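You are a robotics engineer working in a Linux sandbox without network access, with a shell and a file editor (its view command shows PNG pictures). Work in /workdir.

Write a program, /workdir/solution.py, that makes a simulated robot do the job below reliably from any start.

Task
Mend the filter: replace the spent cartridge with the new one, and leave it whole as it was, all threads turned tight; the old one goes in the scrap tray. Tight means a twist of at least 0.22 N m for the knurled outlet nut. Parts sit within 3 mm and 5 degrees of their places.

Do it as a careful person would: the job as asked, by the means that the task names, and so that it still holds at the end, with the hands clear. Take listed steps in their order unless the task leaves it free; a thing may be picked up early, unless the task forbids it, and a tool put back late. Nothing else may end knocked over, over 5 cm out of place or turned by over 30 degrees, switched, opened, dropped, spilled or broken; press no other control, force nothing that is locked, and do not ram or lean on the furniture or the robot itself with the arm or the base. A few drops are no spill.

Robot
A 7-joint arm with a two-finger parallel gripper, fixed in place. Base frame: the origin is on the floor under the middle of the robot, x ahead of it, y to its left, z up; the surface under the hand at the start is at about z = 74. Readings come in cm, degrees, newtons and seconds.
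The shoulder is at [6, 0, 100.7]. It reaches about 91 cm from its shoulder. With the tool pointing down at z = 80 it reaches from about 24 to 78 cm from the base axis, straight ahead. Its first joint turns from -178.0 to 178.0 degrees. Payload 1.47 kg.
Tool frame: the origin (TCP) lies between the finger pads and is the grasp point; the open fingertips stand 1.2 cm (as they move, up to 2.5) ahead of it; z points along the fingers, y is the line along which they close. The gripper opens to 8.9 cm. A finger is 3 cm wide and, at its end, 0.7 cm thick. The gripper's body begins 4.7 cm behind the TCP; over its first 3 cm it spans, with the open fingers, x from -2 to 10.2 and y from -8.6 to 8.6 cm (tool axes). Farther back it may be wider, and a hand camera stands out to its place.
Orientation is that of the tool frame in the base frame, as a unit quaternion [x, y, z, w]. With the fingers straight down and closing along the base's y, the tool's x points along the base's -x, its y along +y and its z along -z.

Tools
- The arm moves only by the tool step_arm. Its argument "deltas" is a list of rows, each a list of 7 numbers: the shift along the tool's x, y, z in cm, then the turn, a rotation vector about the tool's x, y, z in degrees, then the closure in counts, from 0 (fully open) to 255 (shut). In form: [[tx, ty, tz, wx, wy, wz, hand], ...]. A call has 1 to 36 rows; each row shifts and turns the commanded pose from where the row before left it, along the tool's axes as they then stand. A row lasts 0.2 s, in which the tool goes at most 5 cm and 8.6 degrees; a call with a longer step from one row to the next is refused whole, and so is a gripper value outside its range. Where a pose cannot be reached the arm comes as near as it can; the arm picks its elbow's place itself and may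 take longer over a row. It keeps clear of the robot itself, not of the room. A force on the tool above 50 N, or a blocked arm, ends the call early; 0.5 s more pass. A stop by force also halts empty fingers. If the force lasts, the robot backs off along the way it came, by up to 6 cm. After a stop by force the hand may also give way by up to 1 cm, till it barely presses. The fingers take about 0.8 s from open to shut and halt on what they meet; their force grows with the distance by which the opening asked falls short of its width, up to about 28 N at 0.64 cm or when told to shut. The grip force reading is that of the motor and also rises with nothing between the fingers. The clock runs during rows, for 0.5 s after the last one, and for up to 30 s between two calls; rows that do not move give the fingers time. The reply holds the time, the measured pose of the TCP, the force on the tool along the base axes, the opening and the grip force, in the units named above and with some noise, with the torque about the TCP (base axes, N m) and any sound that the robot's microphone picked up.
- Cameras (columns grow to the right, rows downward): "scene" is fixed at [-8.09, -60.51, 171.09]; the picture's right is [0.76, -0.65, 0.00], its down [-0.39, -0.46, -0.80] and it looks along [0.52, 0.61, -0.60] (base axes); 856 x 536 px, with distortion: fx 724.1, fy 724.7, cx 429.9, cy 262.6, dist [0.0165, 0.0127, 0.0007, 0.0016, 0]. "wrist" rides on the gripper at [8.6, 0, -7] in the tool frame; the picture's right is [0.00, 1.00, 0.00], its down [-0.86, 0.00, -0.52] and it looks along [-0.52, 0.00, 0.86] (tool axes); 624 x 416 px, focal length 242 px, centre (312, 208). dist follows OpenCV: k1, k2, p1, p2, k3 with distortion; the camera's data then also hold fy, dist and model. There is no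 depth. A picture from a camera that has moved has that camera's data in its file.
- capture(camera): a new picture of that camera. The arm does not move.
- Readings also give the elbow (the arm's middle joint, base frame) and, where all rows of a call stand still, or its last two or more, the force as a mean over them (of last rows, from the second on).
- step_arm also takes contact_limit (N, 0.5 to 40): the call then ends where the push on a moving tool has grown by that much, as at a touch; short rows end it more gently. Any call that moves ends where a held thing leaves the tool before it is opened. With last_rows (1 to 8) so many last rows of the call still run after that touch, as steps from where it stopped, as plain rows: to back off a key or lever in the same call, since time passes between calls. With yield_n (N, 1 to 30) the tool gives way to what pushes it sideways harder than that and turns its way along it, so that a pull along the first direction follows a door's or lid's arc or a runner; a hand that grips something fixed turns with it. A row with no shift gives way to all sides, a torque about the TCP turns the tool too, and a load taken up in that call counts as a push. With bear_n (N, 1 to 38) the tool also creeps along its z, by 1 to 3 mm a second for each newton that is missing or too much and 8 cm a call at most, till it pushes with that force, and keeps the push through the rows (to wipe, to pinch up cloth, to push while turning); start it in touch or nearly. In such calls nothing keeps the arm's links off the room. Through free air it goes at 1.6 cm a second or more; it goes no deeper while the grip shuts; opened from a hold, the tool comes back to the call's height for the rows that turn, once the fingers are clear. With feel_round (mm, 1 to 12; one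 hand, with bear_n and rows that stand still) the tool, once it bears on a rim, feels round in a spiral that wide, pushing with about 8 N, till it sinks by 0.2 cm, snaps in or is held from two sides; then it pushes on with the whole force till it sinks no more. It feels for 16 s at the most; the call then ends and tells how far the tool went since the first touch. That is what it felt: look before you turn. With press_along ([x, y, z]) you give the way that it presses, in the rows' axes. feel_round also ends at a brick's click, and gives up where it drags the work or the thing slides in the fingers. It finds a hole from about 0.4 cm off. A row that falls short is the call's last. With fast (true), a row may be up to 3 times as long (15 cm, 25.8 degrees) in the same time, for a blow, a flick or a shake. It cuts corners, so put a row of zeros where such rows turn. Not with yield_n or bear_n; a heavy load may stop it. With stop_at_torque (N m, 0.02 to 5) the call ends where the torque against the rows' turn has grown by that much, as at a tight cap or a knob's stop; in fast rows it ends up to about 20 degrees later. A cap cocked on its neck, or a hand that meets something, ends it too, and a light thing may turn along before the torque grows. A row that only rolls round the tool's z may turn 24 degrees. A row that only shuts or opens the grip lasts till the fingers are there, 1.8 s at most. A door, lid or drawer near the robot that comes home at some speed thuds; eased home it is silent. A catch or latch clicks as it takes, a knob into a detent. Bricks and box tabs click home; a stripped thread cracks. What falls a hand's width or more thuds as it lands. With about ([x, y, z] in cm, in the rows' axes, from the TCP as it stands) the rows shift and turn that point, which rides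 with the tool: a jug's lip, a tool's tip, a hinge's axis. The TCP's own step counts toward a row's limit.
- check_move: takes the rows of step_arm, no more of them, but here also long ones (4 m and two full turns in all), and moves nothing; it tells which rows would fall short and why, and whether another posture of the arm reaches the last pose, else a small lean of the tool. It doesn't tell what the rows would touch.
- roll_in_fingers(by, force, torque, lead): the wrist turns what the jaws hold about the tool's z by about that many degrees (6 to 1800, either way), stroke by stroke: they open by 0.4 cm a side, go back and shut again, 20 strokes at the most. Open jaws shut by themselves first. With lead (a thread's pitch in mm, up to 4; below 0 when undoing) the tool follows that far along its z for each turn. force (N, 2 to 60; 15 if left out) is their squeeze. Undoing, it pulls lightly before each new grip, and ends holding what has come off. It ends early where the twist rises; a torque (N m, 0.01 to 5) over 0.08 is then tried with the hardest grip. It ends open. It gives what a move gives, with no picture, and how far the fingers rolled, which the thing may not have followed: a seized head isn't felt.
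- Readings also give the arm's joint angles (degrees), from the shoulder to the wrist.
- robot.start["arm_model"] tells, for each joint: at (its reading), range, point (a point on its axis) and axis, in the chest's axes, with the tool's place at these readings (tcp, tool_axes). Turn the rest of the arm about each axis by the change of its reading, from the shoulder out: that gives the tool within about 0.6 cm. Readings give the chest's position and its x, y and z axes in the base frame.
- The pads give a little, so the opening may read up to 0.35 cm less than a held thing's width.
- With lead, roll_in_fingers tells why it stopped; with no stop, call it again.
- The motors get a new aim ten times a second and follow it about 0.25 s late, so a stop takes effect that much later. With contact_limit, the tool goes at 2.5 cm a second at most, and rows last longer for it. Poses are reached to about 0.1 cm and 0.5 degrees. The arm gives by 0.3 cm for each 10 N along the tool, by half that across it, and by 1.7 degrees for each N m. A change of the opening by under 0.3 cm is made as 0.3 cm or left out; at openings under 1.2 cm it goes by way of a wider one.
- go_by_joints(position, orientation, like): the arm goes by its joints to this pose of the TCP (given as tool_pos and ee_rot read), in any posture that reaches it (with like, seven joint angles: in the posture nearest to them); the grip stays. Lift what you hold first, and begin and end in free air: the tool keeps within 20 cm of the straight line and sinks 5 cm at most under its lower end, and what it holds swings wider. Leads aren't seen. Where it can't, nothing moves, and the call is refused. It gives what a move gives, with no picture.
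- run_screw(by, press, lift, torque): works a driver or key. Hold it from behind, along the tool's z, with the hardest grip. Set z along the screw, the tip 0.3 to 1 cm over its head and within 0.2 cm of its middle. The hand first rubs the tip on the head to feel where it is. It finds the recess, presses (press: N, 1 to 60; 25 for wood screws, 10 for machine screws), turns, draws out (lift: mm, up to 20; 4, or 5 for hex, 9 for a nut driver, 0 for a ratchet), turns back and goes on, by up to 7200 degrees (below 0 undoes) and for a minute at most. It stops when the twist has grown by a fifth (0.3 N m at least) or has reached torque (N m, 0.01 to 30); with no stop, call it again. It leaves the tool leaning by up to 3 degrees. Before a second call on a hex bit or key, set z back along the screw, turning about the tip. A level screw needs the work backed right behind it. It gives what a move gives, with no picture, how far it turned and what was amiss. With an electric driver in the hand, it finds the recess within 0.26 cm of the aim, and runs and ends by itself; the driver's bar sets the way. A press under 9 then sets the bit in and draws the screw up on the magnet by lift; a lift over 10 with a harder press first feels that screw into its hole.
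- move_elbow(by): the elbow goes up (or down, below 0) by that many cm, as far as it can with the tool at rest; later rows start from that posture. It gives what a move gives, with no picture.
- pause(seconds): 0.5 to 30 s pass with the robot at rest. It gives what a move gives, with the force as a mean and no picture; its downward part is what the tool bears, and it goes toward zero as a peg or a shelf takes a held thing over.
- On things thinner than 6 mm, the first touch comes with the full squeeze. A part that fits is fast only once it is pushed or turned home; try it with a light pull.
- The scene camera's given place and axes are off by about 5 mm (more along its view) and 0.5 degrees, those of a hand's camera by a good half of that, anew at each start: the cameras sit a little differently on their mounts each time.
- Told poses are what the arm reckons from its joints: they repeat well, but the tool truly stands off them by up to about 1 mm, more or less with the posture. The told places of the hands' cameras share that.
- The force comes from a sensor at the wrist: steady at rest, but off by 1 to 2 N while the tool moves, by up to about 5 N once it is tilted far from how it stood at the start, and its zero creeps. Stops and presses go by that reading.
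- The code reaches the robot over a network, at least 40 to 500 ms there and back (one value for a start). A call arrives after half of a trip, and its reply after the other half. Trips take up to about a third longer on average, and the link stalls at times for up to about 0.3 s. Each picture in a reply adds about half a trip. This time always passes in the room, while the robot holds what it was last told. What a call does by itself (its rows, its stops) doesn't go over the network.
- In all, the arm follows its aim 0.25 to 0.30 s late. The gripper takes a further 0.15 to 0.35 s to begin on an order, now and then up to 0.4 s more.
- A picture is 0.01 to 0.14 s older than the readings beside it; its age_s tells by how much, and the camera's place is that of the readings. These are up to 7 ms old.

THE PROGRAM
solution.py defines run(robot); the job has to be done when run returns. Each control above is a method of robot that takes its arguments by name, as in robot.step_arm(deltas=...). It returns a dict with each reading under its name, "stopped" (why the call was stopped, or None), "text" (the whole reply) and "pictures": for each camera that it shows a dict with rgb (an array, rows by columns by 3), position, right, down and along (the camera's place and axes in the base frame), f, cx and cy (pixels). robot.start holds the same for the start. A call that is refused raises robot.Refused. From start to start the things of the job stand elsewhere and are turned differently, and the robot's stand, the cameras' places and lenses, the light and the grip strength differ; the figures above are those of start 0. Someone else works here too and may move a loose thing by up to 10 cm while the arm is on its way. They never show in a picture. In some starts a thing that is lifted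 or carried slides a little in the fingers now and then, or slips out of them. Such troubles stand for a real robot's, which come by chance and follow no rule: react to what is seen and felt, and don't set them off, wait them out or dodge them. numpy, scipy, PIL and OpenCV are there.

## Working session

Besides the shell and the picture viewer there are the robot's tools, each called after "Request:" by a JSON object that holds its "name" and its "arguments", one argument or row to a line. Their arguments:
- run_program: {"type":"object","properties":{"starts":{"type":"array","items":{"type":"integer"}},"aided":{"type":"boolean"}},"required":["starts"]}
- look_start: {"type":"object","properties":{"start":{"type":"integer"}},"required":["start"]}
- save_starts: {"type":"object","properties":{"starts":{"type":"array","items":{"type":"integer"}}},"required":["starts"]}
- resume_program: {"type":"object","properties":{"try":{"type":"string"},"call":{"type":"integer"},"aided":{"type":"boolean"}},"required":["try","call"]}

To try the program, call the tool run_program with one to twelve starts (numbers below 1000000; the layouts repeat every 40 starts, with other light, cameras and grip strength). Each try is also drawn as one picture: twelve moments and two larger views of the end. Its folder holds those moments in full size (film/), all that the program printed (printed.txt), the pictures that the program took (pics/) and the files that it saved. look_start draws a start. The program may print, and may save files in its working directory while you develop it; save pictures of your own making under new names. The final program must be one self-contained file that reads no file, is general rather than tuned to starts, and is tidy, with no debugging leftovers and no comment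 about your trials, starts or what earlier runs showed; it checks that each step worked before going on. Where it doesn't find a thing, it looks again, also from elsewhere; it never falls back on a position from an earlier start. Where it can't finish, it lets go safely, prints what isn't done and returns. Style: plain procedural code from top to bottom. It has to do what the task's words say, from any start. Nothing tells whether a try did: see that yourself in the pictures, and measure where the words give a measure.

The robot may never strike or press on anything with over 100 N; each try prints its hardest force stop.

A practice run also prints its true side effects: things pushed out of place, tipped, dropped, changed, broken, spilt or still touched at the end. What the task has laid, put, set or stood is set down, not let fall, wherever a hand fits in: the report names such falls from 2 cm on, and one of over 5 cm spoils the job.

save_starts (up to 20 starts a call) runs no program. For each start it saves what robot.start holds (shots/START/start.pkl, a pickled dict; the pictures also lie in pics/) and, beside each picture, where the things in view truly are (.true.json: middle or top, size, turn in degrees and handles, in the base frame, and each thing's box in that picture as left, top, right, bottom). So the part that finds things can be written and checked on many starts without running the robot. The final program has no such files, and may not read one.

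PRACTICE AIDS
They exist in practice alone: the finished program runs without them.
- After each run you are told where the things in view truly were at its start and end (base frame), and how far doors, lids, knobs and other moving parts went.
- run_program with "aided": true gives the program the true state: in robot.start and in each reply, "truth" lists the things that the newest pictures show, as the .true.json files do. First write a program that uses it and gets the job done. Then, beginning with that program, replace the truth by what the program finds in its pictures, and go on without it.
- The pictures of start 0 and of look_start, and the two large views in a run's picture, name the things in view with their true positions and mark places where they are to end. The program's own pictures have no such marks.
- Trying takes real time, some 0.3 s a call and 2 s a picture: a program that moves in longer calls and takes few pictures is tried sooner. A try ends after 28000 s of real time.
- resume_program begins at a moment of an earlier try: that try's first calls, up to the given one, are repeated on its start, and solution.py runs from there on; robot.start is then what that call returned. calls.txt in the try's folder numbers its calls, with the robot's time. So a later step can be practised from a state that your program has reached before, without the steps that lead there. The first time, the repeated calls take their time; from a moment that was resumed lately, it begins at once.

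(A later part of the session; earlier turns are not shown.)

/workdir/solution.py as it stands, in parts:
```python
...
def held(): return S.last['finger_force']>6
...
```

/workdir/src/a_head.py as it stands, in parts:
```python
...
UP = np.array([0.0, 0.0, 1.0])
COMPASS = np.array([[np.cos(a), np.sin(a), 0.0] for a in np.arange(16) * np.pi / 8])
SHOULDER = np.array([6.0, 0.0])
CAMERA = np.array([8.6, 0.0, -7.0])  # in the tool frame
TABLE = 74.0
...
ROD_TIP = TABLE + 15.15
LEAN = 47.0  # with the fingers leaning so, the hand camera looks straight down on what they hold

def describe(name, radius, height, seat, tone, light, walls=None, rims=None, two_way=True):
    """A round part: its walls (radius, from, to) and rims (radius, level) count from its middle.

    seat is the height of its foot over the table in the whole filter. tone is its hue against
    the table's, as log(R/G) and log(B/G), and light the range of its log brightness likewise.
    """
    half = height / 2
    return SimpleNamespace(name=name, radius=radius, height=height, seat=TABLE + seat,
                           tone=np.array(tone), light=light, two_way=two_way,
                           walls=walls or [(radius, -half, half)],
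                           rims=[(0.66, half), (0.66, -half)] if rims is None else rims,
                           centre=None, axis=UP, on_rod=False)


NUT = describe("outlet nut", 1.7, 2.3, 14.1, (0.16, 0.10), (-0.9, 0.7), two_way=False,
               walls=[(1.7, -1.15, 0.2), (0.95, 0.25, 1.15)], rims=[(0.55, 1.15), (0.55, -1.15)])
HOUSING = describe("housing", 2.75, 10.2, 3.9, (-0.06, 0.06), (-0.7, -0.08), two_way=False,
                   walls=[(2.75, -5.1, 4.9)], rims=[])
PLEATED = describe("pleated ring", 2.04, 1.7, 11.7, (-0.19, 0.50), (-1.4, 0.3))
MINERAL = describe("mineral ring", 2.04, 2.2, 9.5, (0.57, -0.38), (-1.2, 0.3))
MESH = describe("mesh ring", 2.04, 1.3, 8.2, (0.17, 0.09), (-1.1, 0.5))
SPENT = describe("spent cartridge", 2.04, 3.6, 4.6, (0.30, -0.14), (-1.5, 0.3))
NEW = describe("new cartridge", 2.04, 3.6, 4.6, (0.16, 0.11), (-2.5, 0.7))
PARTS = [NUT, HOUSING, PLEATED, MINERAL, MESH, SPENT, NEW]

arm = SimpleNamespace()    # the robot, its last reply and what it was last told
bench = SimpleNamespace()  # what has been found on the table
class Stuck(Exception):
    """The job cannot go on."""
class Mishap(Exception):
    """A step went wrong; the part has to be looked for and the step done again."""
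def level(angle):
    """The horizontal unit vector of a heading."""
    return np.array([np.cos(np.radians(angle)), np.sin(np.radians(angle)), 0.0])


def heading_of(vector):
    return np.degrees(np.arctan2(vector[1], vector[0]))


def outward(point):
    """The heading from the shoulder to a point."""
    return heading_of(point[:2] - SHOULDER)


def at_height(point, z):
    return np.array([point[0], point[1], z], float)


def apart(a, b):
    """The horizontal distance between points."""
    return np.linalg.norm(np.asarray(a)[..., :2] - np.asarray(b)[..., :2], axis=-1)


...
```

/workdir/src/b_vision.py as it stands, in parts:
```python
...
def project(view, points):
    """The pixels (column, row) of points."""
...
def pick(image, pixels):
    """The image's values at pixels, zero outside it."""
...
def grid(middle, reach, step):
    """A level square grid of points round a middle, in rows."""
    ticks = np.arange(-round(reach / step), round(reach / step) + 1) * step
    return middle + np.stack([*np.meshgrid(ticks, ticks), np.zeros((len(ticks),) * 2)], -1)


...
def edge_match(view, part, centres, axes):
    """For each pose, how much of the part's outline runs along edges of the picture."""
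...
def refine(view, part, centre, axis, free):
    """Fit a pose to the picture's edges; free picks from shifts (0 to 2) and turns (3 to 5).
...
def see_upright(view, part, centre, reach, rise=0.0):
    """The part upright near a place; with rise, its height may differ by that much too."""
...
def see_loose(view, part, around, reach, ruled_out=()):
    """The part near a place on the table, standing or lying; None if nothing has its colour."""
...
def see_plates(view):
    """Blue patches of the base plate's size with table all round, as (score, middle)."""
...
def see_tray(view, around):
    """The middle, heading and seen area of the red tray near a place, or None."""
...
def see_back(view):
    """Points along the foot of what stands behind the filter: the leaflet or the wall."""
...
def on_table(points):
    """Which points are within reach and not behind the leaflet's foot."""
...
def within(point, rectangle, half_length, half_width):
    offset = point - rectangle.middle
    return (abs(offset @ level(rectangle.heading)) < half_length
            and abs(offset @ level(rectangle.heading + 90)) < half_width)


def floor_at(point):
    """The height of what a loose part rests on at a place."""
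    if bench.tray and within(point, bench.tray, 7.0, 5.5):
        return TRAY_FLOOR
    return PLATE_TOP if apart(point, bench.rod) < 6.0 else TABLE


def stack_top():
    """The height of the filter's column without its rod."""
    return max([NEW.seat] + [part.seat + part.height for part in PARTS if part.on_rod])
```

```bash
cd /workdir/src && python3 - <<'E'
s=open('a_head.py').read()
s=s.replace('''PARTS = [NUT,''','''ROD_END = describe("rod's end", 0.39, 0.02, 15.13, (0.16, 0.10), (-3.0, -0.4), rims=[])
PARTS = [NUT,''')
open('a_head.py','w').write(s)
E
cat > c_arm.py <<'E'
# ---------------------------------------------------------------- the arm

def pose(point, heading, lean):
    """A pose of the tool: its fingers lean from straight down toward a heading, camera side up."""
    ahead, sin, cos = level(heading), np.sin(np.radians(lean)), np.cos(np.radians(lean))
    x, z = cos * ahead + sin * UP, sin * ahead - cos * UP
    return SimpleNamespace(point=np.array(point, float), heading=heading, lean=lean,
                           turn=np.column_stack([x, np.cross(z, x), z]))


def shifted(start, shift):
    return SimpleNamespace(**{**vars(start), "point": start.point + shift})


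def raised(start, z):
    return shifted(start, UP * (z - start.point[2]))


def way(start, goal, step):
    """The poses on the way from one pose to another, in steps that a row can take."""
    swing = abs(goal.heading - start.heading) + abs(goal.lean - start.lean)
    count = max(1, int(np.ceil(max(np.linalg.norm(goal.point - start.point) / step, swing / 7))))
    return [pose(*(a + (b - a) * share for a, b in ((start.point, goal.point), (start.heading, goal.heading),
                                                    (start.lean, goal.lean))))
            for share in np.arange(1, count + 1) / count]


def rows_through(poses):
    """The rows that lead from the commanded pose through these poses."""
    return [[*(a.turn.T @ (b.point - a.point)).tolist(),
             *Rotation.from_matrix(a.turn.T @ b.turn).as_rotvec(degrees=True).tolist(), arm.closure]
            for a, b in zip([arm.aim] + poses, poses)]


def tool_point():
    return np.array(arm.reply["tool_pos"], float)


def tool_turn():
    return Rotation.from_quat(arm.reply["ee_rot"]).as_matrix()


def force():
    return np.array(arm.reply["force"], float)


def twist_off(goal):
    """The angle between the tool as it stands and a pose."""
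    return np.degrees(Rotation.from_matrix(tool_turn().T @ goal.turn).magnitude())


def take_up_pose():
    """Take the measured pose for the commanded one."""
    turn = tool_turn()
    heading = heading_of(turn[:, 1]) + 90
    heading = arm.aim.heading + (heading - arm.aim.heading + 180) % 360 - 180
    arm.aim = pose(tool_point(), heading, np.degrees(np.arcsin(turn[2, 0])))
    arm.aim.turn = turn


def send(rows, **options):
    """Run rows; gives why they were stopped, if they were. A lost part is a mishap."""
    arm.reply = arm.robot.step_arm(deltas=rows, **options)
    return arm.reply["stopped"]


def check_hold():
    if arm.held and arm.reply["finger_force"] < 5:
        part, arm.held = arm.held, None
        part.centre = at_height(tool_point(), TABLE)
        raise Mishap(f"the {part.name} slipped out")


def move(goal, step=3.0, touch=None):
    """Go straight to a pose; with touch, end where the push grows by that much. True if it got there."""
    poses = way(arm.aim, goal, step)
    options = {"contact_limit": touch} if touch else {}
    for first in range(0, len(poses), 36):
        leg = poses[first:first + 36]
        stopped = send(rows_through(leg), **options)
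        if stopped and "on the row" in stopped:
            arm.aim = min(way(arm.aim, leg[-1], 0.02), key=lambda p: np.linalg.norm(p.point - tool_point()))
        elif stopped:
            take_up_pose()
        else:
            arm.aim = leg[-1]
        check_hold()
        if stopped:
            return False
    return True


def go(goal, step=3.0):
    """Go to a pose through free air and make sure that the tool is there."""
    for _ in range(3):
        if not move(goal, step):
            raise Mishap("the arm met something on its way")
        if np.linalg.norm(tool_point() - goal.point) < 0.25 and twist_off(goal) < 1.0:
            return
        take_up_pose()
    raise Mishap("the arm cannot take the pose")


def settle(point):
    """Bring the tool finely over a point."""
    for _ in range(4):
        miss = at_height(point - tool_point(), 0)
        if np.linalg.norm(miss) < 0.04:
            break
        move(shifted(arm.aim, 0.8 * miss))


def reachable(poses):
    """Whether the arm can go through these poses from where it is."""
    stops = [p for a, b in zip([arm.aim] + poses, poses) for p in way(a, b, 100)[::-6][::-1]]
    try:
        return "every row is in reach" in arm.robot.check_move(deltas=rows_through(stops))["text"]
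    except arm.robot.Refused:
        return False


def set_gap(gap):
    """Open or shut the fingers to a gap and wait till they are there."""
    arm.closure = int(round(np.interp(gap, [0, 1.18, 2.59, 4.66, 6.81, 8.88], [255, 220, 180, 120, 60, 0])))
    send([[0, 0, 0, 0, 0, 0, arm.closure]] * 4)


def fingertips(gap):
    """How far the fingertips stand ahead of the TCP at a gap."""
    return np.sqrt(5.5 ** 2 - (gap / 2 - 0.9) ** 2) - 3.0


def go_home():
    """Take an open posture, high over the table between the robot and the filter."""
    heading = outward(bench.rod)
    home = pose(at_height(SHOULDER, TABLE + 28) + 46 * level(heading), heading, 30)
    arm.reply = arm.robot.go_by_joints(position=home.point.tolist(), like=[heading, -20, 0, 140, 0, 30, 0],
                                       orientation=Rotation.from_matrix(home.turn).as_quat().tolist())
    arm.aim = home
    check_hold()


def travel_height(part):
    """The TCP's height at which the fingers, and a part in them, pass over the filter."""
    return ROD_TIP + (9.4 if part is HOUSING else 5.0 if NUT.on_rod else 4.4)


def rise():
    """Go straight up to the height for travel."""
    if arm.aim.point[2] < travel_height(arm.held):
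        move(raised(arm.aim, travel_height(arm.held)), 1.5)


def straighten():
    """Start from the open posture again if the arm has wound itself up."""
    joints = np.abs(arm.reply["joint angles"])
    if joints[2] > 65 or joints[4] > 110 or joints[6] > 100 or twist_off(arm.aim) > 1.5:
        rise()
        move(shifted(raised(arm.aim, TABLE + 28), -level(outward(arm.aim.point)) * max(
            0, apart(arm.aim.point, SHOULDER) - 52)))
        go_home()


def photo(camera="wrist"):
    picture = arm.robot.capture(camera=camera)["pictures"][camera]
    return prepare(picture, tool_turn() @ arm.camera_error if camera == "wrist" else 0.0)


def look_from(point, z, lean=LEAN):
    """A picture with the hand camera at a height over a point."""
    reach = np.clip(apart(point, SHOULDER), 40, 82)
    goal = pose(at_height(SHOULDER, z) + reach * level(outward(point)), outward(point), lean)
    rise()
    go(shifted(goal, -goal.turn @ CAMERA))
    return photo()


E
cat > d_plan.py <<'E'
# ---------------------------------------------------------------- room for the hand

def surface(part, centre, axis):
    """Points all over a part."""
    across = np.cross(axis, [0.36, 0.48, 0.8])
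    across /= np.linalg.norm(across)
    rim = COMPASS[:, :2] @ [across, np.cross(axis, across)] * part.radius
    heights = np.linspace(-part.height / 2, part.height / 2, int(part.height / 1.5) + 2)
    return np.concatenate([centre + height * axis + rim for height in heights])


def obstacles(but):
    """Points on all that stands on the table, but for one part."""
    points = [at_height(bench.rod, z) + COMPASS * (3.6 if z < TABLE + 3 else 2.8 if z < stack_top() else 0.6)
              for z in np.arange(TABLE + 1, ROD_TIP + 1.5, 1.0)]
    points += [bench.back + z * (UP + 0.55 * bench.ahead) for z in range(0, 28, 2)]
    points += [surface(part, part.centre, part.axis) for part in PARTS
               if part is not but and part.centre is not None and not part.on_rod]
    along, across = 7.0 * level(bench.tray.heading), 5.5 * level(bench.tray.heading + 90)
    edge = np.linspace(-1, 1, 13)[:, None]
    for side in (-1, 1):
        for z in (1.0, 2.6):
            points += [bench.tray.middle + z * UP + edge * along + side * across,
                       bench.tray.middle + z * UP + edge * across + side * along]
    return np.concatenate(points)


def room(poses, gap, points):
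    """The least distance between the hand, at any of these poses, and the points."""
    tip, half = fingertips(gap), gap / 2
    boxes = np.array([[-1.5, 1.5, half, half + 1.1, tip - 1.8, tip],  # x, |y| and z in the tool frame
                      [-1.5, 1.5, half, half + 2.0, -1.5, tip - 1.8],
                      [-1.5, 1.5, half - 1.0, half + 4.0, -4.7, -1.5],
                      [-2.0, 2.5, 0.0, 7.5, -7.7, -4.7],
                      [2.5, 10.6, 0.0, 3.0, -11.0, -5.5],
                      [-6.0, 5.0, 0.0, 5.5, -34.0, -9.0]])
    least = np.inf
    for one in poses:
        local = (points - one.point) @ one.turn
        local[:, 1] = np.abs(local[:, 1])
        outside = np.maximum(boxes[:, None, 0::2] - local, local - boxes[:, None, 1::2])
        least = min(least, np.linalg.norm(np.maximum(outside, 0), axis=2).min())
    return least


def opening(part):
    return 2 * part.radius + 1.6


def grasp_pose(part, centre, axis, heading, lean):
    """The tool's pose for holding a part across its diameter, the fingers just off what it rests on."""
    sin, cos = abs(np.sin(np.radians(lean))), np.cos(np.radians(lean))
    fingers = 2.4 * cos + 1.5 * sin + 0.25
    if abs(axis[2]) < 0.5:
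        point = centre + (axis * 2.9 if part is HOUSING else 0)
        return pose(at_height(point, centre[2] - part.radius + max(fingers, part.radius + 0.3)), heading, lean)
    foot = centre - UP * part.height / 2
    height = {"housing": 8.0 + 0.7 * (lean < 30), "new cartridge": 3.2, "spent cartridge": 3.2}.get(part.name, 0)
    return pose(foot + UP * max(height, fingers) - 0.7 * lean / LEAN * level(heading), heading, lean)


def working_lean(part):
    return 0 if part is NUT else LEAN


def grasp_choices(part):
    """Headings, leans and the leans at which to let go, the best first.

    A part that lies or stands on its head is turned by a quarter on the way.
    """
    out = outward(part.centre)
    if part.axis[2] > 0.5:
        choices = [(out + turn, working_lean(part), working_lean(part)) for turn in (0, 20, -20, 40, -40, 60, -60)]
        return choices + [(out + turn * side, lean, lean) for turn in range(0, 151, 15) for side in (1, -1)
                          for lean in (25, 0, LEAN)]
    if part.axis[2] < -0.5:
        return [(out + turn * side, lean, -30) for lean in (55, 40) for turn in range(0, 91, 15) for side in (1, -1)]
    most = 75 if part is HOUSING else 57
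    choices = []
    for top in (part.axis, -part.axis)[:1 + part.two_way]:
        for forward in (1, -1):
            turn = (heading_of(top * forward) - out + 180) % 360 - 180
            for lean in (-30, -15, 0, 20, 40, 55):
                final = np.clip(lean + 90 * forward, -30, most)
                short = abs(lean + 90 * forward - final)
                if abs(turn) < 150 and short <= (15 if part.height > 2.25 else 35):
                    choices.append((short + abs(turn) / 10, out + turn, lean, final))
                if abs(turn) < 150 and lean >= 0:
                    choices.append((100 + lean + abs(turn) / 10, out + turn, lean, None))
    return [choice[1:] for choice in sorted(choices, key=lambda choice: choice[0])]


def plan_grasp(part):
    """The way down to a loose part and the lean at which to let it go (None: it stays lying)."""
    points = obstacles(part)
    for margin, gap in ((0.7, opening(part)), (0.1, opening(part) - 0.7)):
        for heading, lean, final in grasp_choices(part):
            grasp = grasp_pose(part, part.centre, part.axis, heading, lean)
            high = raised(grasp, travel_height(part))
            low = [pose(high.point, outward(high.point), 30), shifted(grasp, 8 * UP)]
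            for path in ([high], low):
                poses = [p for a, b in zip(path, path[1:] + [grasp]) for p in way(a, b, 1.5)]
                if room(poses, gap, points) > margin and reachable(path + [grasp]):
                    return SimpleNamespace(path=path, grasp=grasp, gap=gap, final=final)
    raise Mishap(f"there is no room to grasp the {part.name}")


def work_poses(but):
    """The hand's poses at the filter, the tray and the loose parts, which are to stay free."""
    places = [(NEW, at_height(bench.rod, NEW.seat + 1.8)), (SPENT, bench.tray.middle + 1.8 * UP)]
    places += [(part, part.centre) for part in PARTS
               if part is not but and part.centre is not None and not part.on_rod]
    return [grasp_pose(part, centre, UP, outward(centre), LEAN) for part, centre in places]


def free_spot(part, lean, lying=False):
    """The nearest place where a part can be set down clear of all else."""
    spots = grid(at_height(bench.rod, TABLE), 40, 2).reshape(-1, 3)
    reach = apart(spots, SHOULDER)
    spots = spots[(reach > 43) & (reach < (53 if lying or lean < 0 else 66)) & on_table(spots + 8 * bench.ahead)]
    spots = spots[on_table(spots - 12 * bench.ahead)]
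    points, others = obstacles(part), work_poses(part)
    standing = np.concatenate([points[points[:, 2] < TABLE + 4], np.reshape(bench.taken, (-1, 3))])
    space = apart(spots[:, None], standing).min(1)
    cost = apart(spots, bench.rod) + 3 * np.maximum(0, (12 if part is HOUSING or lying else 9) - space)
    for spot in spots[np.argsort(cost)][space[np.argsort(cost)] > 5]:
        centre = spot + UP * part.height / 2
        poses = [grasp_pose(part, centre, UP, outward(spot), one) for one in (lean, working_lean(part))]
        poses = [shifted(one, UP * z) for one in poses for z in (0, 3, 6)]
        if room(poses, opening(part), points) > 2 and room(others, 6, surface(part, centre, UP)) > 2.5:
            return spot
    raise Stuck(f"there is no room on the table for the {part.name}")


E
cat > e_find.py <<'E'
# ---------------------------------------------------------------- finding things

def seat_centre(part):
    return at_height(bench.rod, part.seat + part.height / 2)


def set_rod(point):
    bench.rod = at_height(point, ROD_TIP)
    bench.ahead, bench.left = level(outward(point)), level(outward(point) + 90)


def filter_guesses():
    """Places where the filter may stand: from the first pictures, then from a look round."""
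    found = [entry for picture in arm.robot.start["pictures"].values() for entry in see_plates(prepare(picture))]
    yield from (middle for _, middle in sorted(found, key=lambda entry: -entry[0]))
    first = outward(tool_point())
    for turn in (0, 40, -40):
        set_rod(at_height(SHOULDER, 0) + 60 * level(first + turn))
        go_home()
        found = see_plates(photo()) + see_plates(photo("scene"))
        yield from (middle for _, middle in sorted(found, key=lambda entry: -entry[0]))


def find_filter():
    """Find the filter's axis by its nut, and what stands behind it."""
    for guess in filter_guesses():
        set_rod(guess)
        go_home()
        view = look_from(guess, TABLE + 38)
        nut = see_upright(view, NUT, seat_centre(NUT), 5)
        if nut.score > 0.6:
            set_rod(nut.centre)
            bench.back = see_back(view)
            return
    raise Stuck("the filter was not found")


def calibrate():
    """Find the nut's axis from two opposite sides, and from that the hand camera's true place."""
    view = look_from(bench.rod, travel_height(None) + 11.1)
    above, turn = see_upright(view, NUT, seat_centre(NUT), 1, 0.8), tool_turn()
    sides = []
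    for side in (90, -90):
        go(pose(at_height(above.centre, travel_height(None)), outward(bench.rod), 0))
        go(pose(arm.aim.point, outward(bench.rod) + side, 0))
        sides.append(see_upright(photo(), NUT, at_height(above.centre, seat_centre(NUT)[2]), 1.2))
    if above.score < 0.6 or min(side.score for side in sides) < 0.4:
        raise Mishap("the nut was not seen clearly")
    set_rod((sides[0].centre + sides[1].centre) / 2)
    arm.camera_error = arm.camera_error + turn.T @ (seat_centre(NUT) - above.centre)


def survey():
    """Pictures of the table from one place after another."""
    straighten()
    set_gap(8.9)
    for back, aside in ((14, 0), (14, 22), (14, -22), (30, 0), (0, 14), (0, -14), (4, 40), (4, -40)):
        yield look_from(bench.rod - back * bench.ahead + aside * bench.left, TABLE + 40, 38)
    yield photo("scene")


def find_tray():
    """Find the tray: where it last was, or else anywhere."""
    if bench.tray:
        tray = see_tray(look_from(bench.tray.middle - 13 * level(outward(bench.tray.middle)), TABLE + 33), bench.rod)
        if tray:
            bench.tray = tray
            return
    for view in [photo("scene")] if arm.held else survey():
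        tray = see_tray(view, bench.rod)
        if tray:
            bench.tray = tray
            return
    raise Mishap("the scrap tray was not found")


def see_on_rod(view, part):
    """The part on the rod, in its seat or stuck above it, or None."""
    for lift, rise_by in ((0.2, 0.6), (1.6, 1.0)):
        fit = see_upright(view, part, seat_centre(part) + lift * UP, 0.4, rise_by)
        if fit.score > 0.55 and apart(fit.centre, bench.rod) < 0.4 and -0.6 < fit.centre[2] - seat_centre(part)[2]:
            return fit
    return None


def closed_end_match(view, centre, axis):
    """How clearly the housing's hole shows at that end of its axis."""
    end = describe("hole", 0.57, 0.02, 0, (0, 0), (0, 0), rims=[])
    if abs(axis[2]) > 0.5:
        return max(edge_match(view, end, grid(centre + 5.0 * axis, 0.1, 0.05).reshape(-1, 3), np.tile(UP, (25, 1))))
    across = np.cross(axis, UP)
    line = centre + np.arange(4.3, 5.6, 0.1)[:, None, None] * axis + np.array([-1.2, -0.3, 0, 0.3, 1.2])[:, None] * across
    light = pick(view.tone, project(view, line))[..., 2]
    return np.max(light[:, [0, 4]].min(1) - light[:, 1:4].mean(1))


def look_closely(part, place, reach):
    """Look for a loose part from over a place; notes its pose and gives True if it is there."""
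    others = [other.centre for other in PARTS if other is not part and other.centre is not None and not other.on_rod]
    for _ in range(3):
        view = look_from(place, travel_height(None) + 11.1)
        fit = see_loose(view, part, place, reach, others)
        if not fit or fit.score < 0.45:
            return False
        if apart(fit.centre, place) < 2.5:
            break
        place, reach = fit.centre, 3
    if fit.score < 0.6:
        return False
    if part is HOUSING:
        fit.axis = max(fit.axis, -fit.axis, key=lambda axis: closed_end_match(view, fit.centre, axis))
    if part is NUT and fit.axis[2] > 0.5:
        centre, axis, support = refine(view, NUT, fit.centre, -UP, [0, 1])
        if fit.support < min(support - 0.1, 0.75):
            fit.centre, fit.axis = centre, axis
    part.centre, part.axis, part.on_rod, part.level = fit.centre, fit.axis, False, fit.support > 0.8
    return True


def locate(part):
    """Find a part again: on the rod, near its last place or anywhere on the table."""
    straighten()
    set_gap(8.9)
    if part.centre is not None and apart(part.centre, bench.rod) < 4:
        fit = see_on_rod(look_from(bench.rod, travel_height(None) + 11.1), part)
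        if fit:
            part.centre, part.axis, part.on_rod = at_height(bench.rod, fit.centre[2]), UP, True
            return
    part.on_rod = False
    if part.centre is not None and look_closely(part, part.centre, 12):
        return
    others = [other.centre for other in PARTS if other is not part and other.centre is not None]
    doubtful = []
    for view in survey():
        fit = see_loose(view, part, bench.rod - 8 * bench.ahead, 48, others)
        if fit and fit.score * fit.alone > 0.5:
            if look_closely(part, fit.centre, 3):
                return
            others.append(fit.centre)
        elif fit:
            doubtful.append(fit)
    places = [fit.centre for fit in sorted(doubtful, key=lambda fit: -fit.score * (0.3 + fit.alone))[:4]]
    for place in places + list(bench.rod + 6 * COMPASS[::4]) + [bench.tray.middle]:
        if look_closely(part, place, 6):
            return
    part.centre = bench.rod
    raise Mishap(f"the {part.name} was not found")


E
cat > f_handle.py <<'E'
# ---------------------------------------------------------------- handling parts

def close_on(part):
    """Grip a part that stands between the fingers, and let the tool give way to its side push."""
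    unloaded = force()
    set_gap(2 * part.radius - (0.5 if part is NUT else 0.33))
    if arm.reply["finger_force"] < 5 or abs(arm.reply["finger_gap"] - 2 * part.radius) > 0.45:
        raise Mishap(f"the fingers did not close on the {part.name} as they should")
    arm.held = part
    arm.offset = tool_turn().T @ (part.centre - tool_point())
    arm.offset[1] = 0
    arm.spindle = tool_turn().T @ part.axis
    for _ in range(3):
        push = at_height(force() - unloaded, 0)
        if np.linalg.norm(push) < 2.5:
            break
        move(shifted(arm.aim, np.clip(0.014 * push, -0.15, 0.15)))


def see_held():
    """Measure how the upright part sits in the fingers; gives the picture and how far it has slid."""
    part, view = arm.held, photo()
    expected = tool_point() + tool_turn() @ arm.offset
    fit = see_upright(view, part, expected, 0.6)
    free = see_upright(view, part, expected, 0.6, 0.5)
    if free.score < 0.6:
        free = see_upright(view, part, expected - 1.2 * UP, 1.4, 1.8)
    if abs(free.centre[2] - expected[2]) > 0.45 and free.score > fit.score:
        fit = free
    if fit.score < 0.45:
        return view, np.inf
    arm.offset = tool_turn().T @ (fit.centre - tool_point())
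    return view, np.linalg.norm(fit.centre - expected)


def foot_height():
    """The height of the held part's lowest point."""
    part, axis = arm.held, tool_turn() @ arm.spindle
    hang = abs(axis[2]) * part.height / 2 + np.hypot(axis[0], axis[1]) * part.radius
    return (tool_point() + tool_turn() @ arm.offset)[2] - hang


def lower_to(z, step, touch):
    """Lower the held part till its foot is at a height; True if nothing was touched."""
    return foot_height() <= z or move(shifted(arm.aim, UP * (z - foot_height())), step, touch)


def let_go():
    """Open the fingers where they are, note where the part is left and rise clear of it."""
    part, arm.held = arm.held, None
    part.centre, part.axis = tool_point() + tool_turn() @ arm.offset, tool_turn() @ arm.spindle
    set_gap(opening(part))
    move(shifted(arm.aim, 4 * UP), 1.0)


def pick_up(part):
    """Grasp a loose part and lift it; gives the lean at which to let it go."""
    plan = plan_grasp(part)
    set_gap(plan.gap)
    for stop in plan.path:
        go(stop)
    go(shifted(plan.grasp, (5 if part is HOUSING else 3.5) * UP))
    fit = see_loose(photo(), part, part.centre, 1.5)
    if not fit or fit.score < 0.5 or abs(fit.axis @ part.axis) < 0.97:
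        raise Mishap(f"the {part.name} is not where it was")
    part.centre, part.axis = fit.centre, fit.axis * np.sign(fit.axis @ part.axis)
    grasp = grasp_pose(part, part.centre, part.axis, plan.grasp.heading, plan.grasp.lean)
    go(raised(grasp, arm.aim.point[2]))
    if not move(grasp, 0.4, 5) and arm.aim.point[2] > grasp.point[2] + 0.6:
        raise Mishap(f"the fingers met something over the {part.name}")
    close_on(part)
    for stop in plan.path[::-1]:
        go(shifted(stop, at_height(grasp.point - plan.grasp.point, 0)), 2.0)
    return plan.final


def draw_off(part):
    """Grasp the top part on the rod and lift it off."""
    if part.centre[2] < seat_centre(part)[2] + 0.7:
        part.centre = seat_centre(part)
    grasp = grasp_pose(part, part.centre, UP, outward(bench.rod), LEAN)
    set_gap(opening(part))
    go(raised(grasp, travel_height(None)))
    if not move(grasp, 0.6, 5) and arm.aim.point[2] > grasp.point[2] + 0.4:
        raise Mishap(f"the fingers met something over the {part.name}")
    settle(grasp.point)
    close_on(part)
    part.on_rod = False
    lift_clear()


def lift_clear():
    """Lift the held part till its foot is seen to be over the rod's end."""
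    for _ in range(8):
        short = ROD_TIP + 1.3 - foot_height()
        if short > 0.3:
            unloaded = force()
            if not move(shifted(arm.aim, short * UP), 0.5, 12):
                move(shifted(arm.aim, np.clip(0.014 * (force() - unloaded), -0.15, 0.15)))
        elif see_held()[1] == np.inf:
            go(shifted(arm.aim, 3 * UP), 1.0)
            return
        elif foot_height() > ROD_TIP + 0.8:
            return
    raise Mishap(f"the {arm.held.name} does not come off the rod")


def set_down(spot, heading, lean):
    """Carry the held part over a spot, lower it till it touches and let it go."""
    goal = pose(at_height(spot, max(arm.aim.point[2], travel_height(arm.held))), heading, lean)
    goal = shifted(goal, -at_height(goal.turn @ arm.offset, 0))
    go(goal, 2.0)
    if (goal.turn @ arm.spindle)[2] > 0.99 and lean == working_lean(arm.held):
        see_held()
    floor = floor_at(spot)
    if not lower_to(floor + 4.0, 1.0, 5) or (not lower_to(floor + 0.8, 0.3, 4) and foot_height() > floor + 2.0):
        bench.taken.append(spot)
        raise Mishap("something is in the way at the place")
    lower_to(floor - 1.0, 0.12, 3)
    let_go()


def park(lean):
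    """Set the held part down on a free spot; with no lean it stays lying, its top turned outward."""
    part = arm.held
    spot = free_spot(part, arm.aim.lean if lean is None else lean, lean is None)
    heading = outward(spot)
    if lean is None:
        lean = np.degrees(np.arcsin(arm.spindle[2] * np.sign(arm.spindle[0])))
        heading += 0 if part.two_way or arm.spindle[0] > 0 else np.copysign(140, arm.aim.heading - heading)
    set_down(spot, heading, lean)


def centre_over_rod():
    """Bring the held part's hole over the rod's end. False if the part sits badly in the fingers."""
    part = arm.held
    goal = pose(at_height(bench.rod, arm.aim.point[2]), outward(bench.rod), working_lean(part))
    go(shifted(goal, -at_height(goal.turn @ arm.offset, 0)), 2.0)
    view, slid = see_held()
    if slid > 0.6:
        return False
    target = bench.rod
    if part is not NUT:
        end = see_upright(view, ROD_END, bench.rod, 0.25)
        if end.score > 0.75 and apart(end.centre, bench.rod) < 0.3:
            target = end.centre
    settle(target - tool_turn() @ arm.offset)
    return True


def thread_on(part):
    """Lower the held part down the rod to its seat, giving way where it rubs or catches."""
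    unloaded, start = force(), arm.aim.point
    catches = 0
    for z, step in ((ROD_TIP - 0.8, 0.12), (part.seat + 1.8, 0.3), (part.seat - 0.6, 0.1)):
        while not lower_to(z, step, 4) and foot_height() > part.seat + 0.3:
            catches += 1
            if catches > 14:
                raise Mishap(f"the {part.name} does not go down the rod")
            push = force() - unloaded
            aside = at_height(push, 0)
            move(shifted(arm.aim, UP * 0.25 * (push[2] > 2)))
            if np.linalg.norm(aside) > 1.2:
                move(shifted(arm.aim, aside / np.linalg.norm(aside) * 0.07))
            elif push[2] > 2:
                move(shifted(arm.aim, at_height(start + 0.04 * (catches + 2) * level(137 * catches) - arm.aim.point, 0)))
    let_go()
    part.on_rod = True


# ---------------------------------------------------------------- the nut

def hand_round_nut():
    """Set the open fingers round the nut on the rod, pointing straight down."""
    goal = pose(NUT.centre + 1.55 * UP, outward(bench.rod), 0)
    set_gap(opening(NUT))
    go(raised(goal, travel_height(None)))
    if not move(goal, 0.4, 5):
        raise Mishap("the fingers met something over the nut")
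    settle(goal.point)


def roll(**options):
    """Turn the nut stroke by stroke; gives why that stopped."""
    arm.reply = arm.robot.roll_in_fingers(**options)
    take_up_pose()
    return arm.reply["stopped"] or ""


def unscrew_nut():
    """Turn the nut off the rod and lift it clear."""
    hand_round_nut()
    for _ in range(6):
        if "come off" in roll(by=-1800, force=20, torque=0.8, lead=-1.5):
            break
    else:
        raise Mishap("the nut does not come off")
    NUT.centre = at_height(bench.rod, tool_point()[2] - 1.8)
    close_on(NUT)
    NUT.on_rod = False
    lift_clear()
    move(shifted(raised(arm.aim, TABLE + 23), -12 * bench.ahead), 2.0)
    go_home()


def screw_nut_on():
    """Set the held nut on the rod's end and turn it down."""
    if lower_to(ROD_TIP - 0.7, 0.1, 3):
        raise Mishap("the nut did not meet the rod")
    arm.held, NUT.on_rod, NUT.centre = None, True, bench.rod
    turn_nut_down()


def turn_nut_down():
    """Turn the nut that is between the fingers till its twist rises, and rise clear of it."""
    for _ in range(3):
        if "twist" in roll(by=900, force=15, torque=TIGHT, lead=1.5):
            break
    set_gap(opening(NUT))
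    rise()
    move(shifted(raised(arm.aim, TABLE + 23), -12 * bench.ahead))
    go_home()


def nut_twist():
    """Turn the seated nut on with a firm grip, up to the wanted twist; gives the twist that it bore."""
    hand_round_nut()
    set_gap(2.2)
    unloaded = arm.reply["moment"][2]
    send([[0, 0, 0, 0, 0, 1, arm.closure]] * 36, stop_at_torque=TIGHT)
    twist = arm.reply["moment"][2] - unloaded
    take_up_pose()
    set_gap(opening(NUT))
    rise()
    return twist


E
cat > g_run.py <<'E'
# ---------------------------------------------------------------- the job

def recover(mishap):
    """After a step that went wrong: set down what is held and get the hand clear."""
    print(f"{mishap}; looking again")
    for _ in range(3):
        try:
            if arm.held:
                rise()
                park(arm.aim.lean)
            set_gap(max(arm.reply["finger_gap"], 5.7))
            rise()
            return
        except Mishap as again:
            print(again)
    raise Stuck("the hand does not get clear")


def insist(step, *arguments):
    """Repeat a step till it reports that its work is done."""
    for _ in range(14):
        try:
            if step(*arguments) is not False:
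                return
        except Mishap as mishap:
            recover(mishap)
    raise Stuck("a step keeps going wrong")


def take(part):
    """Take a part from where it was found; gives the lean at which to let it go."""
    if not part.on_rod:
        return pick_up(part)
    if part is NUT:
        unscrew_nut()
    else:
        draw_off(part)
    return working_lean(part)


def put_aside(part):
    """Get a part to stand on the table, out of the hand's way."""
    locate(part)
    if not part.on_rod and part.axis[2] > 0.5 and room(work_poses(part), 6, surface(part, part.centre, UP)) > 1:
        return True
    park(take(part))
    return False


def put_in_tray(part):
    """Get a part into the scrap tray."""
    find_tray()
    locate(part)
    if not part.on_rod and within(part.centre, bench.tray, 5.2, 3.7):
        return True
    lean = take(part)
    if lean != LEAN:
        park(lean)
    else:
        find_tray()
        set_down(bench.tray.middle, outward(bench.tray.middle), LEAN)
    return False


def put_on_rod(part):
    """Get a part into its seat on the rod."""
    locate(part)
    if part.on_rod and part.centre[2] < seat_centre(part)[2] + 0.6:
        return True
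    if part is NUT and part.on_rod:
        hand_round_nut()
        turn_nut_down()
        return False
    ready = part.on_rod or (part.axis[2] > 0.5 and part.level)
    lean = take(part)
    if not (ready and lean == working_lean(part) and centre_over_rod()):
        park(lean)
    elif part is NUT:
        screw_nut_on()
    else:
        thread_on(part)
    return False


def tighten():
    """Make sure that the nut is tight."""
    NUT.centre = seat_centre(NUT)
    twist = nut_twist()
    print(f"the nut bears a twist of {twist:.2f} N m")
    return bool(twist > 0.26)


def run(robot):
    arm.robot, arm.reply, arm.held, arm.closure, arm.camera_error = robot, robot.start, None, 0, np.zeros(3)
    bench.tray, bench.back, bench.taken = None, np.zeros((0, 3)), []
    steps = [("find the filter", find_filter), ("find the tray", find_tray), ("find the nut's axis", calibrate),
             ("find the new cartridge", locate, NEW)]
    steps += [(f"take off the {part.name}", put_aside, part) for part in (NUT, HOUSING, PLEATED, MINERAL, MESH)]
    steps += [("put the spent cartridge in the tray", put_in_tray, SPENT)]
    steps += [(f"fit the {part.name}", put_on_rod, part) for part in (NEW, MESH, MINERAL, PLEATED, HOUSING, NUT)]
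    steps += [("tighten the nut", tighten)]
    for part in PARTS:
        part.on_rod = part is not NEW
    try:
        while steps:
            insist(*steps[0][1:])
            print("done:", steps.pop(0)[0])
        go_home()
    except (Stuck, robot.Refused) as reason:
        print(f"stopped: {reason}; not done:", ", ".join(step[0] for step in steps))
E
python3 - <<'E'
s=open('/workdir/src/a_head.py').read()
s=s.replace('''LEAN = 47.0''','''TIGHT = 0.33  # N m
LEAN = 47.0''').replace("on_rod=False)","on_rod=False, level=True)")
open('/workdir/src/a_head.py','w').write(s)
s=open('/workdir/src/e_find.py').read()
s=s.replace("if part.centre is not None and apart(part.centre, bench.rod) < 4:","if part.on_rod or (part.centre is not None and apart(part.centre, bench.rod) < 4):")
open('/workdir/src/e_find.py','w').write(s)
E
cat > ../dev/debug.py <<'E'


# ======== development only
import time as _time
np.set_printoptions(precision=2, suppress=True, linewidth=170)
_N={'knurled outlet nut':NUT,'filter housing':HOUSING,'pleated ring':PLEATED,'mineral ring':MINERAL,'mesh ring':MESH,'spent cartridge':SPENT,'new cartridge':NEW}
_log=open('log.txt','w'); _pics=[0]; _depth=[0]
def _s(x):
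    if isinstance(x,SimpleNamespace):
        if hasattr(x,'name'): return x.name
        if hasattr(x,'rgb'): return 'view%s'%getattr(x,'n','')
        if hasattr(x,'score'): return 'fit%s ax%s s%.2f sup%.2f hue%.2f'%(x.centre,x.axis,x.score,x.support,x.hue)
        if hasattr(x,'lean'): return 'pose%s h%.0f l%.0f'%(x.point,x.heading,x.lean)
        if hasattr(x,'grasp'): return 'plan %s path%d gap%.1f final%s'%(_s(x.grasp),len(x.path),x.gap,x.final)
        return str({k:_s(v) for k,v in vars(x).items()})
    if isinstance(x,(tuple,list)): return '('+', '.join(_s(v) for v in x[:4])+')'
    if isinstance(x,float): return '%.2f'%x
    return str(x)
def _w(t): _log.write('%7.1f '%arm.reply['t']+' '*_depth[0]+t+'\n'); _log.flush()
def _wrap(name,enter=False):
    f=globals()[name]
    def g(*a,**k):
        if enter: _w('> '+name+' '+' '.join(map(_s,a))); _depth[0]+=1
        try: r=f(*a,**k)
        except Exception as e:
            if not getattr(e,'_seen',0): _w('!! %s %r'%(name,e)); e._seen=1
            raise
        finally: _depth[0]-=enter
        if name=='photo': _pics[0]+=1; r.n=_pics[0]; _dump(r)
        elif name in('move','set_gap','roll','go_home'):
            p=arm.reply; _w('%s %s %s -> %s F%s M%.2f gap%.2f/%.0f J%s %s'%(name,' '.join(map(_s,a)),k or '',np.array(p['tool_pos']),np.array(p['force']),p['moment'][2],p['finger_gap'],p['finger_force'],np.round(p['joint angles']).astype(int),(p['stopped'] or '')[:150]+(' HEARD '+p['text'].split('heard')[1][:40].split('\n')[0] if 'heard' in p['text'] else '')))
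        elif not enter or r is not None: _w('%s %s -> %s'%(name,'' if enter else ' '.join(map(_s,a)),_s(r)))
        return r
    globals()[name]=g
import pickle as _pk
_last=[None]
_prep=prepare
def prepare(picture,shift=0.0):
    _last[0]=(picture,shift); return _prep(picture,shift)
def _dump(v):
    pic,shift=_last[0]; pic={k:x for k,x in pic.items()}; pic['rgb']=cv2.imencode('.png',pic['rgb'])[1]
    _pk.dump(dict(pic=pic,shift=shift,bench=dict(vars(bench)),parts={p.name:(p.centre,p.axis,p.on_rod) for p in PARTS}),open('v%03d.pkl'%v.n,'wb'))
for _n in 'move set_gap roll go_home photo see_upright see_loose see_tray closed_end_match plan_grasp free_spot reachable see_held nut_twist'.split(): _wrap(_n)
for _n in 'find_filter calibrate find_tray locate look_closely pick_up draw_off lift_clear set_down centre_over_rod thread_on unscrew_nut screw_nut_on turn_nut_down recover put_aside put_in_tray put_on_rod tighten'.split(): _wrap(_n,True)
E
cat > ../dev/build.sh <<'E'
#!/bin/bash
# build.sh [final]
cat /workdir/src/[a-z]_*.py > /workdir/solution.py
[ "$1" = final ] || cat /workdir/dev/debug.py >> /workdir/solution.py
python3 -m py_compile /workdir/solution.py && wc -l /workdir/solution.py
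E
chmod +x ../dev/build.sh; ../dev/build.sh; python3 -m pyflakes /workdir/solution.py 2>&1 | head
```

```text
1264 /workdir/solution.py
python3.13: No module named pyflakes
```

Request:
{"name": "run_program", "arguments": {
  "starts": [34,0,11]
}}

```text
start 34: the program ran to its end; ended at 313 s after 62 calls; force stops 0; side effects: filter bowl is still touched; picture: runs/011_start34/film.png
truly, at the start (base frame, cm): new cartridge middle [67.5, 17.6, 75.8], turned 2.0 degrees; mesh ring middle [71.0, 4.0, 82.8], turned -90.0 degrees; mineral ring middle [71.0, 4.0, 84.6], turned -90.0 degrees; pleated ring middle [71.0, 4.0, 86.5], turned -90.0 degrees; filter housing middle [71.0, 4.0, 83.0], turned -90.0 degrees; knurled outlet nut middle [71.0, 4.0, 89.3], turned -90.0 degrees; spent cartridge middle [71.0, 4.0, 80.4], turned -90.0 degrees; scrap tray top [62.0, -24.9, 74.4], turned -70.0 degrees
truly, at the end (base frame, cm): new cartridge middle [67.5, 17.6, 75.8], turned 2.0 degrees; mesh ring middle [71.0, 4.0, 82.8], turned -90.0 degrees; mineral ring middle [71.0, 4.0, 84.6], turned -90.0 degrees; pleated ring middle [71.0, 4.0, 86.5], turned -90.0 degrees; filter housing middle [56.0, 27.8, 99.6], turned -67.0 degrees; knurled outlet nut middle [62.9, -5.9, 75.1], turned -101.0 degrees; spent cartridge middle [71.0, 4.0, 80.4], turned -90.0 degrees; scrap tray top [62.0, -24.9, 74.4], turned -70.0 degrees
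done: find the filter
done: find the tray
done: find the nut's axis
done: find the new cartridge
done: take off the outlet nut
the arm met something on its way; looking again
the arm met something on its way
the arm met something on its way
the arm met something on its way
stopped: the hand does not get clear; not done: take off the housing, take off the pleated ring, take off the mineral ring, take off the mesh ring, put the spent cartridge in the tray, fit the new cartridge, fit the mesh ring, fit the mineral ring, fit the pleated ring, fit the housing, fit the outlet nut, tighten the nut

start 0: the program ran to its end; ended at 1219 s after 406 calls; force stops 0; side effects: none; picture: runs/011_start0/film.png
truly, at the start (base frame, cm): new cartridge middle [59.2, 47.5, 75.8], turned 4.0 degrees; mesh ring middle [66.0, 19.0, 82.8], turned -90.0 degrees; mineral ring middle [66.0, 19.0, 84.6], turned -90.0 degrees; pleated ring middle [66.0, 19.0, 86.5], turned -90.0 degrees; filter housing middle [66.0, 19.0, 83.0], turned -90.0 degrees; knurled outlet nut middle [66.0, 19.0, 89.3], turned -90.0 degrees; spent cartridge middle [66.0, 19.0, 80.4], turned -90.0 degrees; scrap tray top [70.1, -9.9, 74.4], turned -115.0 degrees
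truly, at the end (base frame, cm): new cartridge middle [66.0, 19.1, 80.4], turned -22.0 degrees; mesh ring middle [66.1, 19.1, 82.8], turned -89.0 degrees; mineral ring middle [66.1, 19.1, 84.6], turned -88.0 degrees; pleated ring middle [66.0, 19.0, 86.5], turned -88.0 degrees; filter housing middle [65.9, 19.0, 83.0], turned -89.0 degrees; knurled outlet nut middle [66.0, 19.0, 89.2], turned -106.0 degrees; spent cartridge middle [70.4, -9.6, 76.2], turned -115.0 degrees; scrap tray top [70.1, -9.9, 74.4], turned -115.0 degrees; scrap tray middle [70.1, -9.9, 75.5], turned -115.0 degrees
done: find the filter
done: find the tray
done: find the nut's axis
done: find the new cartridge
done: take off the outlet nut
done: take off the housing
done: take off the pleated ring
done: take off the mineral ring
done: take off the mesh ring
done: put the spent cartridge in the tray
done: fit the new cartridge
done: fit the mesh ring
done: fit the mineral ring
done: fit the pleated ring
done: fit the housing
done: fit the outlet nut
the nut bears a twist of -0.38 N m
the nut bears a twist of -0.25 N m
the nut bears a twist of -0.19 N m
the nut bears a twist of -0.20 N m
the nut bears a twist of -0.06 N m
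the nut bears a twist of 0.19 N m
the nut bears a twist of 0.00 N m
the nut bears a twist of 0.30 N m
done: tighten the nut

start 11: the program ran to its end; ended at 1606 s after 687 calls; force stops 0; side effects: none; picture: runs/011_start11/film.png
truly, at the start (base frame, cm): new cartridge middle [62.1, -24.1, 75.8], turned -170.0 degrees; mesh ring middle [63.6, -36.8, 82.8], turned -135.0 degrees; mineral ring middle [63.6, -36.8, 84.6], turned -135.0 degrees; pleated ring middle [63.6, -36.8, 86.5], turned -135.0 degrees; filter housing middle [63.6, -36.8, 83.0], turned -135.0 degrees; knurled outlet nut middle [63.6, -36.8, 89.3], turned -135.0 degrees; spent cartridge middle [63.6, -36.8, 80.4], turned -135.0 degrees; scrap tray top [46.9, -49.7, 74.4], turned -123.0 degrees
truly, at the end (base frame, cm): new cartridge middle [63.7, -36.8, 80.4], turned -178.0 degrees; mesh ring middle [63.6, -36.8, 82.8], turned -136.0 degrees; mineral ring middle [63.7, -36.8, 84.6], turned -122.0 degrees; pleated ring middle [63.7, -36.8, 86.5], turned -137.0 degrees; filter housing middle [63.7, -36.9, 83.0], turned 150.0 degrees; knurled outlet nut middle [63.6, -36.8, 89.2], turned -159.0 degrees; spent cartridge middle [46.8, -49.8, 76.2], turned -154.0 degrees; scrap tray top [46.9, -49.7, 74.4], turned -123.0 degrees; scrap tray middle [46.9, -49.7, 75.5], turned -123.0 degrees; shower filter leaflet middle [77.3, -63.7, 87.3], turned -131.0 degrees
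done: find the filter
done: find the tray
done: find the nut's axis
done: find the new cartridge
done: take off the outlet nut
done: take off the housing
done: take off the pleated ring
the mineral ring slipped out; looking again
done: take off the mineral ring
done: take off the mesh ring
done: put the spent cartridge in the tray
the new cartridge does not go down the rod; looking again
done: fit the new cartridge
done: fit the mesh ring
done: fit the mineral ring
the pleated ring does not go down the rod; looking again
done: fit the pleated ring
the housing does not go down the rod; looking again
the housing slipped out; looking again
done: fit the housing
done: fit the outlet nut
the nut bears a twist of -0.15 N m
the nut bears a twist of -0.03 N m
the nut bears a twist of -0.48 N m
the nut bears a twist of -0.45 N m
the nut bears a twist of -0.15 N m
the nut bears a twist of -0.13 N m
the nut bears a twist of -0.33 N m
the nut bears a twist of -0.23 N m
the nut bears a twist of -0.18 N m
the nut bears a twist of -0.19 N m
the nut bears a twist of -0.21 N m
the nut bears a twist of -0.34 N m
the nut bears a twist of -0.11 N m
the nut bears a twist of -0.27 N m
stopped: a step keeps going wrong; not done: tighten the nut
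```

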